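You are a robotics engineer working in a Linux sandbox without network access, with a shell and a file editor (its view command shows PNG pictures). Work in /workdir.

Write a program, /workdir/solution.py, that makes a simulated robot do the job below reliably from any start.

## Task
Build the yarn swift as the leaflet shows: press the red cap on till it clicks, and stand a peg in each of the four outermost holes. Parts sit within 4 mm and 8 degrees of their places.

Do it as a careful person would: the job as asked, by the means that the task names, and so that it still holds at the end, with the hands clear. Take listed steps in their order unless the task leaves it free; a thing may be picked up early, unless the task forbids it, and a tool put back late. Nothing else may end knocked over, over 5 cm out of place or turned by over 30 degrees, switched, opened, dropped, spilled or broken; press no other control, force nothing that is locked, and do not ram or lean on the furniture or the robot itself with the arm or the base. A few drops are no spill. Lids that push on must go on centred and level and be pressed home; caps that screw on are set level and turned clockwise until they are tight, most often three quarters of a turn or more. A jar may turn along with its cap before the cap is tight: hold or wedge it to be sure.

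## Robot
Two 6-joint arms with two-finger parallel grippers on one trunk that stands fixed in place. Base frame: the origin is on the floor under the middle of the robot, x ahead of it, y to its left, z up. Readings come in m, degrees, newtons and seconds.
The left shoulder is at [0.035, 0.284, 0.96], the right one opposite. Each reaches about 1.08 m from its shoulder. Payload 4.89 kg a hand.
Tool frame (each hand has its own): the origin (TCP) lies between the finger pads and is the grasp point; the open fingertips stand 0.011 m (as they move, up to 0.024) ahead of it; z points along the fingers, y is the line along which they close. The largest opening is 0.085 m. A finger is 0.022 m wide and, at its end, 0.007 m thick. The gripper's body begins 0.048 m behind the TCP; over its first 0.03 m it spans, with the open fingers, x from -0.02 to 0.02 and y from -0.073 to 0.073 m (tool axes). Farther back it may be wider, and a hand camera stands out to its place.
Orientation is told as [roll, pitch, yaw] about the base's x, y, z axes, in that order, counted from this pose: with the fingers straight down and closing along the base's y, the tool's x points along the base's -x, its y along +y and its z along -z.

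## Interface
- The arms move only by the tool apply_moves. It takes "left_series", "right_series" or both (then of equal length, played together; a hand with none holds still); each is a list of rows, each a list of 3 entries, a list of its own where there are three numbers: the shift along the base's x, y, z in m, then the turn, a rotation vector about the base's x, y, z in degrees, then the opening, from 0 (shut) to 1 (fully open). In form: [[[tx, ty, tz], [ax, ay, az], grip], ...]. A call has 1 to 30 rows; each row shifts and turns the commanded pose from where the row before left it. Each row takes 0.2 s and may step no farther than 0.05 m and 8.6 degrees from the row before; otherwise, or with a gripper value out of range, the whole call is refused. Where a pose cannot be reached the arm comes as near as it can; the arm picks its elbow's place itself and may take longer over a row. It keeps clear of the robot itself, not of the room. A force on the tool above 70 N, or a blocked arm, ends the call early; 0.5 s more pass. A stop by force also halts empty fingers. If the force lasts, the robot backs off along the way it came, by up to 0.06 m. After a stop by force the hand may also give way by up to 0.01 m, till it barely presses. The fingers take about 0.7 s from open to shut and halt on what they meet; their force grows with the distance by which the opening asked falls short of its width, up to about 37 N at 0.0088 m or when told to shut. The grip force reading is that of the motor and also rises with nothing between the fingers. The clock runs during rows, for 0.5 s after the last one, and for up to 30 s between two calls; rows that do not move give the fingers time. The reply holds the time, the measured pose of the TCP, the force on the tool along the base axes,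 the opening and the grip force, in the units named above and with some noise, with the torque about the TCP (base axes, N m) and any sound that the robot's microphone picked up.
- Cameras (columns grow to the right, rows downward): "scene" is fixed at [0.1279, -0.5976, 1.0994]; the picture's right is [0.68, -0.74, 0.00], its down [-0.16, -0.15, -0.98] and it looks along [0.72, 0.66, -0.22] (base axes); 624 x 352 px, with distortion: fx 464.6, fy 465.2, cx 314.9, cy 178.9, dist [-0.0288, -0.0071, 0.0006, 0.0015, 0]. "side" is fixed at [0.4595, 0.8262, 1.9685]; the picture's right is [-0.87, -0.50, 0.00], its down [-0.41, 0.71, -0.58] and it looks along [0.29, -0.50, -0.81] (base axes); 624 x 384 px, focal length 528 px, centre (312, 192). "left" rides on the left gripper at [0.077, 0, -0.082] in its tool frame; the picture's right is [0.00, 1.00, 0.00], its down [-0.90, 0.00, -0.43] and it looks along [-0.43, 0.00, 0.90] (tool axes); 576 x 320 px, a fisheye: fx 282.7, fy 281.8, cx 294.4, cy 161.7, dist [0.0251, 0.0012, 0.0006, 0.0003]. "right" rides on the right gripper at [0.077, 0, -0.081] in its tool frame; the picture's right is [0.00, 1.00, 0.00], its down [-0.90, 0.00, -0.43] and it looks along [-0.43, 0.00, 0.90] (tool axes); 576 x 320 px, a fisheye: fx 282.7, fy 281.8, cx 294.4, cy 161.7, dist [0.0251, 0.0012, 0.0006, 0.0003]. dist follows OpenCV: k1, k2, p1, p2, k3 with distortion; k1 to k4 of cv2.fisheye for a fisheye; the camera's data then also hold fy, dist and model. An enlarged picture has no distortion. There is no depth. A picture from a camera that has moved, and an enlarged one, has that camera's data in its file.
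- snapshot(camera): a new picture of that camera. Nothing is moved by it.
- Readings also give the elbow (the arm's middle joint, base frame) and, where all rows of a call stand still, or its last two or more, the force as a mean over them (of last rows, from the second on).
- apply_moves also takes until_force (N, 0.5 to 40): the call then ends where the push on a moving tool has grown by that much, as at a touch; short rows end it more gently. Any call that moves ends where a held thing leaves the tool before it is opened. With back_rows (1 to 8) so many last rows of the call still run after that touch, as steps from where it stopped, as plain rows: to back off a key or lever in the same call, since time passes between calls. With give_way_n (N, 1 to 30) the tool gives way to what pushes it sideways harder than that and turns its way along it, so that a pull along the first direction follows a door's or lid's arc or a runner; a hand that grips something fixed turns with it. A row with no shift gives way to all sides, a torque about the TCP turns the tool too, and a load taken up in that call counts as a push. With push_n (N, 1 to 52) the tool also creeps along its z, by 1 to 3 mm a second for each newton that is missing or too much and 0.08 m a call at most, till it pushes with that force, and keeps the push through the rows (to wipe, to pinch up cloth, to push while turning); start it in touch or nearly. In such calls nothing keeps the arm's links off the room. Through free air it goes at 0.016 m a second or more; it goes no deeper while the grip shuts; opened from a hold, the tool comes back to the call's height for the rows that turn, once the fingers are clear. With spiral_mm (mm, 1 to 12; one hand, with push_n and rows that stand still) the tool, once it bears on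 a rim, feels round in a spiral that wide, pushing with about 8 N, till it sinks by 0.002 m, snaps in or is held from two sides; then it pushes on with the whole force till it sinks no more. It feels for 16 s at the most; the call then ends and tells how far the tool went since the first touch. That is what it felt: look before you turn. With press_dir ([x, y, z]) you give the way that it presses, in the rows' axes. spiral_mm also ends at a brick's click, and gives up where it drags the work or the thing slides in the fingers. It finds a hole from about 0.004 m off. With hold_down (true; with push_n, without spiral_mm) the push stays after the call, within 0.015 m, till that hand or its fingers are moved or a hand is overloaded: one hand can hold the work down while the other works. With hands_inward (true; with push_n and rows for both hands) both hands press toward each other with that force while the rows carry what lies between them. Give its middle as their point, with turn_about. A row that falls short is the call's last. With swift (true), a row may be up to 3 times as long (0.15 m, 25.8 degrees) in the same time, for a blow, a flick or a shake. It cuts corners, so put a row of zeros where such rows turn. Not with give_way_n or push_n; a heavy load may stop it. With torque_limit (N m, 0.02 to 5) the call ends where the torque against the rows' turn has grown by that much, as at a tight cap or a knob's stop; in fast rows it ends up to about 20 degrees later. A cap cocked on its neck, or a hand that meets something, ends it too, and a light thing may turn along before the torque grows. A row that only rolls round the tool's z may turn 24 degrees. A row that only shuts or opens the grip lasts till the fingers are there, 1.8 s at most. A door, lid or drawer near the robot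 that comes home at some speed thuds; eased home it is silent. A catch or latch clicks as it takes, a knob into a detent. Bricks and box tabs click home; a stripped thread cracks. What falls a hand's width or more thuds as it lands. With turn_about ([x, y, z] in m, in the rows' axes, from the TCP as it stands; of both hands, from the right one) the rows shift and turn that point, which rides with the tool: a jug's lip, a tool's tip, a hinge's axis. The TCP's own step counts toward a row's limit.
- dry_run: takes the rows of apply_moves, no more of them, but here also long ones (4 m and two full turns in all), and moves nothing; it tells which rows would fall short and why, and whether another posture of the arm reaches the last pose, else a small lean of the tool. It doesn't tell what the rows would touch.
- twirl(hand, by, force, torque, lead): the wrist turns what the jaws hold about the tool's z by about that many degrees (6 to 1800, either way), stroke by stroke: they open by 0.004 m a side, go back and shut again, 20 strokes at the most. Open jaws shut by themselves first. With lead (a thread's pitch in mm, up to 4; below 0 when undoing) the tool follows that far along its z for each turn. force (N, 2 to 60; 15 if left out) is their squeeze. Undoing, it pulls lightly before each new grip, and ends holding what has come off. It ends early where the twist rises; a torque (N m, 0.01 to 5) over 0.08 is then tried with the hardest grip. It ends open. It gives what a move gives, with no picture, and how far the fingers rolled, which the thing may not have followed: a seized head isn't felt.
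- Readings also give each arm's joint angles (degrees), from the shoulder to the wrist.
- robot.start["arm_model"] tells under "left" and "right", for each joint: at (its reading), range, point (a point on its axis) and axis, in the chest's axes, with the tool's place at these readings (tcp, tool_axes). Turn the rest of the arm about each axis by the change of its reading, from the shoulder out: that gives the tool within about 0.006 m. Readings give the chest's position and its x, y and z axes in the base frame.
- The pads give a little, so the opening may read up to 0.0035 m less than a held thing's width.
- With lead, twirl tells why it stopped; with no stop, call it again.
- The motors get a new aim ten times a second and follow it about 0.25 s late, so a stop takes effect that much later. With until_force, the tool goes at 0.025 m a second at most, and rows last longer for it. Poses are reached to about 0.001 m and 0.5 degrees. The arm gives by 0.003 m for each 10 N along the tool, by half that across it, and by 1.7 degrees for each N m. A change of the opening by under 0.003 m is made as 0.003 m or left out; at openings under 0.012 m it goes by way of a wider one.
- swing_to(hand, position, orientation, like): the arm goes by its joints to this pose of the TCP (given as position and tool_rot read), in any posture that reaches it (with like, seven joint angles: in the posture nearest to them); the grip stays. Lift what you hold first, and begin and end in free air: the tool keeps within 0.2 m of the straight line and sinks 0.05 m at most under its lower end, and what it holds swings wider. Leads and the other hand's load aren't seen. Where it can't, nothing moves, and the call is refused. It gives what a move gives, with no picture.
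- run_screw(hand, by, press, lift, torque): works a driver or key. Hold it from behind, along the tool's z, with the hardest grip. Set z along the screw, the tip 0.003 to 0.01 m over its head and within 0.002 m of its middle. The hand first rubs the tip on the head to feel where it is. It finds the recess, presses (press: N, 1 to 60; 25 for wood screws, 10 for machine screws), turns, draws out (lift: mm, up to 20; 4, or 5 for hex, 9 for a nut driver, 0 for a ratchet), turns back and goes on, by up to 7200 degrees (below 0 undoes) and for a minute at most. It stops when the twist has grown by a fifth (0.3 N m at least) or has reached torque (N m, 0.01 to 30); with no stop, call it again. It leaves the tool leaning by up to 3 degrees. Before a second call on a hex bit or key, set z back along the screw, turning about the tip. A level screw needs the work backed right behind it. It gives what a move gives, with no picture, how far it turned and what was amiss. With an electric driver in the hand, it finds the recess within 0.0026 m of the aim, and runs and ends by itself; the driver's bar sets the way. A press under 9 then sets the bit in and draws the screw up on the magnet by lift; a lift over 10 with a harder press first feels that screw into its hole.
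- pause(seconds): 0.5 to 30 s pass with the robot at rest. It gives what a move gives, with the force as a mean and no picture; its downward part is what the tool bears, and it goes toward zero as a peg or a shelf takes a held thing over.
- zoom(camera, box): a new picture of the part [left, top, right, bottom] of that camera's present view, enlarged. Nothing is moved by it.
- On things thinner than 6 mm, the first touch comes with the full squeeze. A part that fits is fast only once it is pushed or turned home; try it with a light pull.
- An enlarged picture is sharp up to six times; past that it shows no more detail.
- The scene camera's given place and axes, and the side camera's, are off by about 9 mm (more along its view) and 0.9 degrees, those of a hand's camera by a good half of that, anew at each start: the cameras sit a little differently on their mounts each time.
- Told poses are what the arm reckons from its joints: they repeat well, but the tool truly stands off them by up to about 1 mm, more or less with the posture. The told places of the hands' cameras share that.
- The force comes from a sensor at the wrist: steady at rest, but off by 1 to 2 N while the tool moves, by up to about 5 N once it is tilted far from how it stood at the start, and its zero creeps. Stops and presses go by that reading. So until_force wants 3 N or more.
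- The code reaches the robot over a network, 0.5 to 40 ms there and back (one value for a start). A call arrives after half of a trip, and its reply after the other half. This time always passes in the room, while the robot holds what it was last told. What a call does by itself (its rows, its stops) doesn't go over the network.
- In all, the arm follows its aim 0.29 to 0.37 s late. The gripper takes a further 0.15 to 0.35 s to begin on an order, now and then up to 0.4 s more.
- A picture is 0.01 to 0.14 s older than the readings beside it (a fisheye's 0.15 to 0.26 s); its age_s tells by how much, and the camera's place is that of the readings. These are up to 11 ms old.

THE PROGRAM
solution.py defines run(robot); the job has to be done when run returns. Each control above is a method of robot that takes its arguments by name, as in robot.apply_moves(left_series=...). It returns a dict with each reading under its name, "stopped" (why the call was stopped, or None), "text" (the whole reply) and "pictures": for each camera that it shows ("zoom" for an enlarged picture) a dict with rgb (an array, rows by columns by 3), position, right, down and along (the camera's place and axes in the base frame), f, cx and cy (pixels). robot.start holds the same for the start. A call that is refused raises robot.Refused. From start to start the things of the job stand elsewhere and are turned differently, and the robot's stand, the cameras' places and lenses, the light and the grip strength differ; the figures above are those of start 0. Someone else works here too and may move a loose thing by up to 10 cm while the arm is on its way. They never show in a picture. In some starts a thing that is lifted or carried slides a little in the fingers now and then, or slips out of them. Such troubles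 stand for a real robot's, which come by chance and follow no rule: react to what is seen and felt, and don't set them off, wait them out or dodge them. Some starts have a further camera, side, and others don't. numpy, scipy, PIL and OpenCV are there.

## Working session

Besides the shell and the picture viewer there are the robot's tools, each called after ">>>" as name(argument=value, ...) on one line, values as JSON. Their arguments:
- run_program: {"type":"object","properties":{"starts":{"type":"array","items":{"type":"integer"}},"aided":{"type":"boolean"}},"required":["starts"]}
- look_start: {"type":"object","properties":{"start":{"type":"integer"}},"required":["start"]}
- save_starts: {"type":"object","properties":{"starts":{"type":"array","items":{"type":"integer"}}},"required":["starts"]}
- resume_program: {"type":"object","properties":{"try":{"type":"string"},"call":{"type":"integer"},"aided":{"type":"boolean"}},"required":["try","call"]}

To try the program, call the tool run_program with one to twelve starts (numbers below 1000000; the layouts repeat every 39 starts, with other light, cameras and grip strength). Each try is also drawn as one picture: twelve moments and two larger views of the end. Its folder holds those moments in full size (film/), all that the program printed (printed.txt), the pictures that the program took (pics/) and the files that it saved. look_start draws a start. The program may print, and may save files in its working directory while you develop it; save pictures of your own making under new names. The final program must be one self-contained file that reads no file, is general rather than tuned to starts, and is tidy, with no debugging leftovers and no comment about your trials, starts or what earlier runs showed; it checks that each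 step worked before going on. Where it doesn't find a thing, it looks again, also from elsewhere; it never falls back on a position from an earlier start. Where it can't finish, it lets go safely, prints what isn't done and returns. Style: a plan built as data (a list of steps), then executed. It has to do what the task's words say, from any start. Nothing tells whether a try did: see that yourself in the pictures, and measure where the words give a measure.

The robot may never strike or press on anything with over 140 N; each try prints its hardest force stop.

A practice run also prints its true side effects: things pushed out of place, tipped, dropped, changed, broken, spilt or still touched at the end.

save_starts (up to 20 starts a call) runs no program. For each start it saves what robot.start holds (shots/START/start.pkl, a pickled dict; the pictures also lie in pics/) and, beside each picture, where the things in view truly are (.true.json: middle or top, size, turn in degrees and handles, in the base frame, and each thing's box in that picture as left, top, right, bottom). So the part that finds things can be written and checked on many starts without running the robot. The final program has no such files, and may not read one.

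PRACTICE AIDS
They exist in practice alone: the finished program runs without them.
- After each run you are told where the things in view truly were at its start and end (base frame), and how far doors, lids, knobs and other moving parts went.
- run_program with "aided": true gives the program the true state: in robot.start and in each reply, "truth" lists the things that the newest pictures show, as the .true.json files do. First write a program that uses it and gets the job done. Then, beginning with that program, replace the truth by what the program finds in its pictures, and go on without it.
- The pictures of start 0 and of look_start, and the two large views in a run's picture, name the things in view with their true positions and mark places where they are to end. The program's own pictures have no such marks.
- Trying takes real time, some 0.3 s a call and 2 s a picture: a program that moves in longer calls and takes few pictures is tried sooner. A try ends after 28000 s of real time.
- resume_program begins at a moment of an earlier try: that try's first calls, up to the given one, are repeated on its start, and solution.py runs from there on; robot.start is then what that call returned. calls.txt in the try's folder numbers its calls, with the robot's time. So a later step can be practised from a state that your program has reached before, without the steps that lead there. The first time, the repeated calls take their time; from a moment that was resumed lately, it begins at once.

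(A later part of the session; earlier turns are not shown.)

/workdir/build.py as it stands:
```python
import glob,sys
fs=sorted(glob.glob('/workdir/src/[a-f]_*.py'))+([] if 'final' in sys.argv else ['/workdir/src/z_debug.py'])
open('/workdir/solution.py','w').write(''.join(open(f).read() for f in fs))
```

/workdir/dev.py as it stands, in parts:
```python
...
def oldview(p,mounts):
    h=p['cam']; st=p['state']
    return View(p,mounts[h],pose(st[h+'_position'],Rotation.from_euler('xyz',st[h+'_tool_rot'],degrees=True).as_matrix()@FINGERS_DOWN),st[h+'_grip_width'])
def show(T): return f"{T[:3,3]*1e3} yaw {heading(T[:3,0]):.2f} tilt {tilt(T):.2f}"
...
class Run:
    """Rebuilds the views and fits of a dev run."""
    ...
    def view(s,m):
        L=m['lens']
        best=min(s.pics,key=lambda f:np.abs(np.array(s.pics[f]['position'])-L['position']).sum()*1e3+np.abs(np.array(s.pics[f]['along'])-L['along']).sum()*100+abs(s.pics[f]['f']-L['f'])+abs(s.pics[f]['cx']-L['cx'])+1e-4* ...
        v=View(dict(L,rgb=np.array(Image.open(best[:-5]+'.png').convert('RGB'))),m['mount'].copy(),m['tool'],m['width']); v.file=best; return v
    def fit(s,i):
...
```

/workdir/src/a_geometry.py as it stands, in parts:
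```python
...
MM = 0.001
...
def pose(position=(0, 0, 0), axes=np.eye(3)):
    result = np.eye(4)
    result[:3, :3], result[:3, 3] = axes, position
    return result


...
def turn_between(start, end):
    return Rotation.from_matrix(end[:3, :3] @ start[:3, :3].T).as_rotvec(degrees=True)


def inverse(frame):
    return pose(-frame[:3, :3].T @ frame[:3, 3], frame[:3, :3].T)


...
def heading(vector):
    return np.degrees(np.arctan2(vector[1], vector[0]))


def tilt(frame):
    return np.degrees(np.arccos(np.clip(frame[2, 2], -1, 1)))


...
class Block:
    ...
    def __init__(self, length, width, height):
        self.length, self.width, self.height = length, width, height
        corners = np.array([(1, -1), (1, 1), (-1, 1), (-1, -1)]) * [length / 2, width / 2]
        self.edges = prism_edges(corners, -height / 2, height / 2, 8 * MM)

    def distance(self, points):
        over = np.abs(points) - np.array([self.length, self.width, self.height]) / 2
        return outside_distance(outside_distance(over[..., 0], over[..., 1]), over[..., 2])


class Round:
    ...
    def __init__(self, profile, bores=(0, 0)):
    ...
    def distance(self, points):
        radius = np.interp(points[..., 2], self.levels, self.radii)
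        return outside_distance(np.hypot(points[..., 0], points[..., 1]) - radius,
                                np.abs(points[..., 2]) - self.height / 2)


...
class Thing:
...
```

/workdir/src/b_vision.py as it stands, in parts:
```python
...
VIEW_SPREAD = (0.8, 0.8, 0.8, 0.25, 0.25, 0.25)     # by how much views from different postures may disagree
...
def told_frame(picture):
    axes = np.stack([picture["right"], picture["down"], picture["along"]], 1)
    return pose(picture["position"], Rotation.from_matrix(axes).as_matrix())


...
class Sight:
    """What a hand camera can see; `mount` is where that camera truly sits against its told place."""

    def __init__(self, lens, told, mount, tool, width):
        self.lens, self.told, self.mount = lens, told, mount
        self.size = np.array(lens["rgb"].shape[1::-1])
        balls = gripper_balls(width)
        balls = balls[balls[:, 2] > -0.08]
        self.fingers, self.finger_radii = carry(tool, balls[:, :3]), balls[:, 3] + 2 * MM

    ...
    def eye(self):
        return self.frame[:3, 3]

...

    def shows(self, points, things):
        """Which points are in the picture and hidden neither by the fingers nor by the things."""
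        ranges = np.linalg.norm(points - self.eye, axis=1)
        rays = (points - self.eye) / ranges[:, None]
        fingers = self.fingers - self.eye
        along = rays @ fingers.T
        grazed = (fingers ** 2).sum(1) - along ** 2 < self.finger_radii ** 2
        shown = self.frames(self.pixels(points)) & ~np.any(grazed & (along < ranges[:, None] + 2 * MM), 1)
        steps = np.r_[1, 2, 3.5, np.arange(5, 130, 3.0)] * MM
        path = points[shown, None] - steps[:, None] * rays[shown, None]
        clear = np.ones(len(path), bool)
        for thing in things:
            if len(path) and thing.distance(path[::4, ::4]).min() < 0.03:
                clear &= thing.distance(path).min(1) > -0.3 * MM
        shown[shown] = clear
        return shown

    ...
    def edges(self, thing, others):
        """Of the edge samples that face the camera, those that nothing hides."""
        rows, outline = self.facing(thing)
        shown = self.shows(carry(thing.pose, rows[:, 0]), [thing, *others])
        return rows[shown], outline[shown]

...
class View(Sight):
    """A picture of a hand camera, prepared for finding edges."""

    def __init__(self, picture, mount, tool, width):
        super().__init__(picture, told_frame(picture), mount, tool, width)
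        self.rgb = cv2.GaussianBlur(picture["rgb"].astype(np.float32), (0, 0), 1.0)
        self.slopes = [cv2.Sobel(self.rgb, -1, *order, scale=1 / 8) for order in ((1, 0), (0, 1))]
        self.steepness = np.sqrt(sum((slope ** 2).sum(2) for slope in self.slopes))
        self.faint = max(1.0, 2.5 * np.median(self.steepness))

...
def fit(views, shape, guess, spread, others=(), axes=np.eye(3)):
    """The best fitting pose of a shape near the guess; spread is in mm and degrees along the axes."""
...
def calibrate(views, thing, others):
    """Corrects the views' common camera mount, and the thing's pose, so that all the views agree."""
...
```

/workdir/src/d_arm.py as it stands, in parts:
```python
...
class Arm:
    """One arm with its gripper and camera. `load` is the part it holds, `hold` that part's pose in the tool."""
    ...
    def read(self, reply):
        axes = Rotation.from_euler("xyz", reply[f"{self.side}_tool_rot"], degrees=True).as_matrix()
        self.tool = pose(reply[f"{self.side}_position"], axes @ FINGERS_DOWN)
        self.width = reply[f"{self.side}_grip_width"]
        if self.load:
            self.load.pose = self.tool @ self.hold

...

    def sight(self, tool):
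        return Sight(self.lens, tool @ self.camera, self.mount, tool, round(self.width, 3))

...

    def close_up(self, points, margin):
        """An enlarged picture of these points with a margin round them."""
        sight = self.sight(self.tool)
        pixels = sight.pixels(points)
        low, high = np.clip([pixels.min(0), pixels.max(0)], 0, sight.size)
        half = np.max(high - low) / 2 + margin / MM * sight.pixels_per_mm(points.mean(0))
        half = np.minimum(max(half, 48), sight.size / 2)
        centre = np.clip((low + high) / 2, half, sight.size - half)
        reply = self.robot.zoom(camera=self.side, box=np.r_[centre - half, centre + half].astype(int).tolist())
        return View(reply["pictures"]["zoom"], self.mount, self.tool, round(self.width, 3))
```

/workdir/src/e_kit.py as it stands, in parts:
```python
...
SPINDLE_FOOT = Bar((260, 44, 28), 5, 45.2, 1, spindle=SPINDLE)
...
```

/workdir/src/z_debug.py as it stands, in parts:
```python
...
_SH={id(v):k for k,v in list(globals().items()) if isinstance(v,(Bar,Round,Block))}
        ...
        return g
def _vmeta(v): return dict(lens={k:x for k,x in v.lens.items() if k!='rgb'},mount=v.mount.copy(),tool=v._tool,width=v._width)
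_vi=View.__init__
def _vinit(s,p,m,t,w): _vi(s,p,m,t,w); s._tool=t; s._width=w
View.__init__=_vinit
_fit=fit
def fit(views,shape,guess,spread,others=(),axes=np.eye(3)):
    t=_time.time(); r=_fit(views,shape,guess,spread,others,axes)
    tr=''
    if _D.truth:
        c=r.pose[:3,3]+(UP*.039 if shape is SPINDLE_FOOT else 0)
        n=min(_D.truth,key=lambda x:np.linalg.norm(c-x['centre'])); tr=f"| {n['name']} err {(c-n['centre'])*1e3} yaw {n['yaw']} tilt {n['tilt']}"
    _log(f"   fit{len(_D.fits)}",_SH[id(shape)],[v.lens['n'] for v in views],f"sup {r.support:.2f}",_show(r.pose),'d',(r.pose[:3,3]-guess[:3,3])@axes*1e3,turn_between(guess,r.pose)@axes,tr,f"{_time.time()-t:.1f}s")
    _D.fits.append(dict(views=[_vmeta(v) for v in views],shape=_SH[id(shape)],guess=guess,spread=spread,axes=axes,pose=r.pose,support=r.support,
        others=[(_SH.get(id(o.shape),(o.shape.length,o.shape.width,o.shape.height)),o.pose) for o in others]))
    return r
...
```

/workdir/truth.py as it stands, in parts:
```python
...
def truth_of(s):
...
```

View /workdir/tmp/show.png

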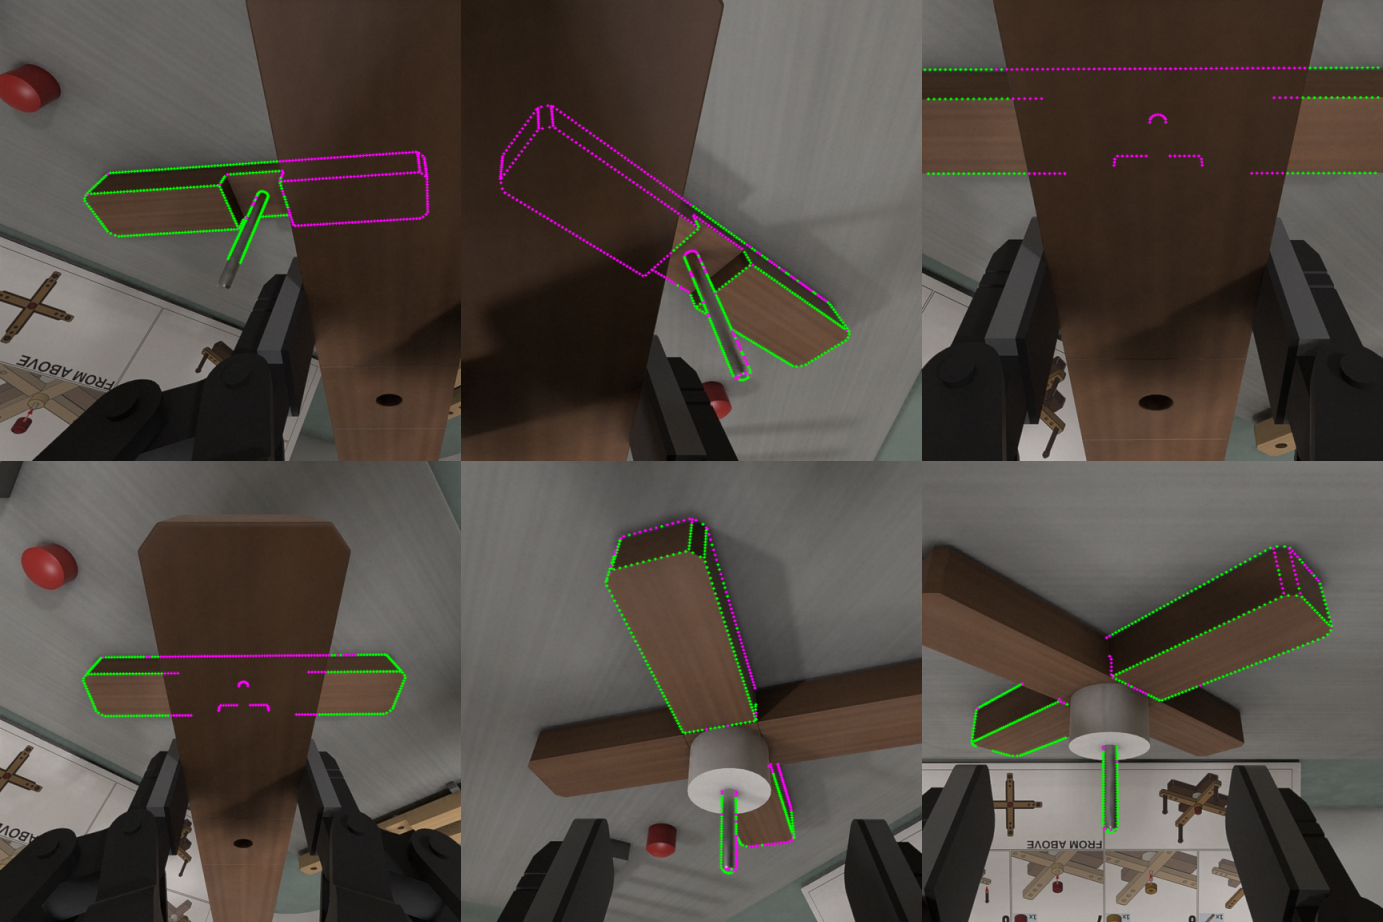

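```bash
cd /workdir; cat > ed.py <<'E'
def sub(fn,a,b):
    fn={'a':'src/a_geometry.py','b':'src/b_vision.py','c':'src/c_survey.py','d':'src/d_arm.py','e':'src/e_kit.py','f':'src/f_builder.py','z':'src/z_debug.py'}.get(fn,fn)
    s=open(fn).read(); assert s.count(a)==1,(fn,a,s.count(a)); open(fn,'w').write(s.replace(a,b))
def swap(fn,first,after,new):
    """replace from `first` up to (not including) `after`"""
    fn={'a':'src/a_geometry.py','b':'src/b_vision.py','c':'src/c_survey.py','d':'src/d_arm.py','e':'src/e_kit.py','f':'src/f_builder.py','z':'src/z_debug.py'}.get(fn,fn)
    s=open(fn).read(); assert s.count(first)==1,(first,s.count(first)); a=s.index(first); b=s.index(after,a+1) if after else len(s); open(fn,'w').write(s[:a]+new+s[b:])
E
python3 - <<'E'
from ed import *
sub('b','''    def __init__(self, lens, told, mount, tool, width):
        self.lens, self.told, self.mount = lens, told, mount
''','''    def __init__(self, lens, told, mount, tool, width, load):
        self.lens, self.told, self.mount, self.load = lens, told, mount, load
''')
sub('b','''        steps = np.r_[1, 2, 3.5, np.arange(5, 130, 3.0)] * MM
        path = points[shown, None] - steps[:, None] * rays[shown, None]
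''','''        steps = np.minimum(np.r_[1, 2, 3.5, 5:80:3, 80:330:7] * MM, ranges[shown, None])
        path = points[shown, None] - steps[..., None] * rays[shown, None]
''')
sub('b','''thing.distance(path[::4, ::4]).min() < 0.03:''','''thing.distance(path[::5, ::4]).min() < 0.025:''')
sub('b','''    def shows(self, points, things):
        """Which points are in the picture and hidden neither by the fingers nor by the things."""
''','''    def shows(self, points, thing, others):
        """Which of a thing's points are in the picture and hidden neither by the fingers, their load, nor a thing."""
''')
sub('b','''        for thing in things:
            if len(path) and thing.distance(path[::5, ::4]).min() < 0.025:
                clear &= thing.distance(path).min(1) > -0.3 * MM
''','''        load = [self.load] if self.load and self.load.shape is not thing.shape else []
        for body in (thing, *others, *load):
            if len(path) and body.distance(path[::5, ::4]).min() < 0.025:
                clear &= body.distance(path).min(1) > -0.3 * MM
''')
sub('b','''rows[:, 0]), [thing, *others])''','''rows[:, 0]), thing, others)''')
sub('b','''    def __init__(self, picture, mount, tool, width):
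        super().__init__(picture, told_frame(picture), mount, tool, width)
''','''    def __init__(self, picture, *hand):
        super().__init__(picture, told_frame(picture), *hand)
''')
swap('d','    def sight(self','    def close_up','''    def state(self, tool):
        """What a camera's view depends on: its mount, the tool's pose, the opening and the load."""
        return self.mount, tool, round(self.width, 3), self.load and Thing(self.load.shape, tool @ self.hold)

    def sight(self, tool):
        return Sight(self.lens, tool @ self.camera, *self.state(tool))

    def overview(self):
        return View(self.robot.snapshot(camera=self.side)["pictures"][self.side], *self.state(self.tool))

''')
sub('d','''View(reply["pictures"]["zoom"], self.mount, self.tool, round(self.width, 3))''','''View(reply["pictures"]["zoom"], *self.state(self.tool))''')
sub('z','''def _vinit(s,p,m,t,w): _vi(s,p,m,t,w); s._tool=t; s._width=w''','''def _vinit(s,p,m,t,w,l): _vi(s,p,m,t,w,l); s._tool=t; s._width=w''')
sub('z','''tool=v._tool,width=v._width)''','''tool=v._tool,width=v._width,load=v.load and (_SH[id(v.load.shape)],v.load.pose))''')
sub('z','''    t=_time.time(); r=_fit(views,shape,guess,spread,others,axes)
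''','''    t=_time.time(); r=_fit(views,shape,guess,spread,others,axes)
    if spread is VIEW_SPREAD: return r
''')
sub('dev.py',"""m['tool'],m['width']); v.file""","""m['tool'],m['width'],m.get('load') and Thing(globals()[m['load'][0]],m['load'][1])); v.file""")
sub('dev.py',"""st[h+'_grip_width'])""","""st[h+'_grip_width'],None)""")
E
cat > t_cal2.py <<'E'
exec(open('dev.py').read()); from truth import *
for s in (0,1,2,5):
    r=Run(f'008_start{s}'); T,sp=truth_of(s)
    class R: start=pickle.load(open(f'shots/{s}/start.pkl','rb'))
    for side,idx in (('right',range(1,5)),('left',range(5,9))):
        arm=Arm(R,side); res=[]
        for use in (0,1):
            views=[r.fit(i)['views'][0] for i in idx]; mount=np.eye(4)
            if use:
                for f in [f for f in r.pics if f.endswith(side+'.json') and '000_' not in f][:3]:
                    L=dict(arm.lens); L.update(r.pics[f]); L['rgb']=np.array(Image.open(f[:-5]+'.png').convert('RGB'))
                    views.append(View(L,mount,told_frame(L)@inverse(arm.camera),0.085,None))
            for v in views: v.mount=mount
            th=Thing(SPINDLE_FOOT,r.fits[idx[0]]['guess']); sup=calibrate(views,th,[])
            print(s,side,use,f"{sup:.2f}",th.pose[:3,3]*1e3-np.r_[np.array(sp)*1e3,763],f"yaw {heading(th.pose[:3,0])+45:.2f} tilt {tilt(th.pose):.2f}",mount[:3,3]*1e3,turn_between(np.eye(4),mount))
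E
python3 t_cal2.py
```

```text
0 right 0 0.88 [ 0.9  -1.13  0.42] yaw -0.04 tilt 0.47 [2.61 0.22 6.41] [-0.42  0.32 -0.06]
0 right 1 0.86 [ 0.91 -1.12  0.54] yaw -0.17 tilt 0.25 [2.13 0.57 6.21] [-0.38  0.42  0.29]
0 left 0 0.90 [0.31 0.14 0.9 ] yaw -0.66 tilt 0.17 [ 1.39 -2.63  9.61] [-0.54 -0.22  0.29]
0 left 1 0.87 [0.31 0.11 0.86] yaw 0.09 tilt 0.14 [-1.43 -2.56  9.69] [-0.53  0.33 -0.26]
1 right 0 0.82 [ 0.1   0.13 -0.91] yaw -0.22 tilt 0.26 [4.82 0.84 7.75] [0.03 0.13 0.  ]
1 right 1 0.84 [ 0.09  0.13 -0.82] yaw -0.14 tilt 0.27 [4.44 0.93 7.7 ] [ 0.03  0.21 -0.02]
1 left 0 0.91 [ 0.09 -0.91 -0.19] yaw -0.04 tilt 0.20 [-4.76  1.34  4.49] [-0.17 -0.36 -0.01]
1 left 1 0.84 [ 0.1  -0.91 -0.2 ] yaw 0.08 tilt 0.19 [-5.13  1.4   4.51] [-0.16 -0.29 -0.09]
2 right 0 0.84 [-0.68 -0.13 -1.47] yaw -0.11 tilt 0.10 [ 0.36 -4.46  1.52] [-0.14 -0.23 -0.  ]
2 right 1 0.86 [-0.67 -0.14 -1.47] yaw -0.13 tilt 0.12 [ 0.51 -4.42  1.5 ] [-0.13 -0.26 -0.02]
2 left 0 0.88 [ 0.92 -0.55  0.42] yaw -0.04 tilt 0.15 [-1.6   0.12 -3.05] [0.06 0.77 0.12]
2 left 1 0.85 [ 0.93 -0.53  0.55] yaw 0.09 tilt 0.16 [-1.84  0.2  -3.1 ] [0.06 0.82 0.03]
5 right 0 0.86 [-0.16  1.01  0.74] yaw -0.08 tilt 0.10 [0.98 4.18 8.71] [-0.28  0.07  0.13]
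5 right 1 0.83 [-0.14  1.02  0.73] yaw -0.10 tilt 0.10 [1.01 4.19 8.67] [-0.28  0.07  0.15]
5 left 0 0.86 [-0.42  0.32 -0.62] yaw 0.21 tilt 0.06 [ 3.23  4.72 -0.37] [-0.15 -0.18 -0.22]
5 left 1 0.79 [-0.45  0.32 -0.57] yaw 0.01 tilt 0.07 [ 4.21  4.25 -0.39] [-0.25 -0.37 -0.11]
```

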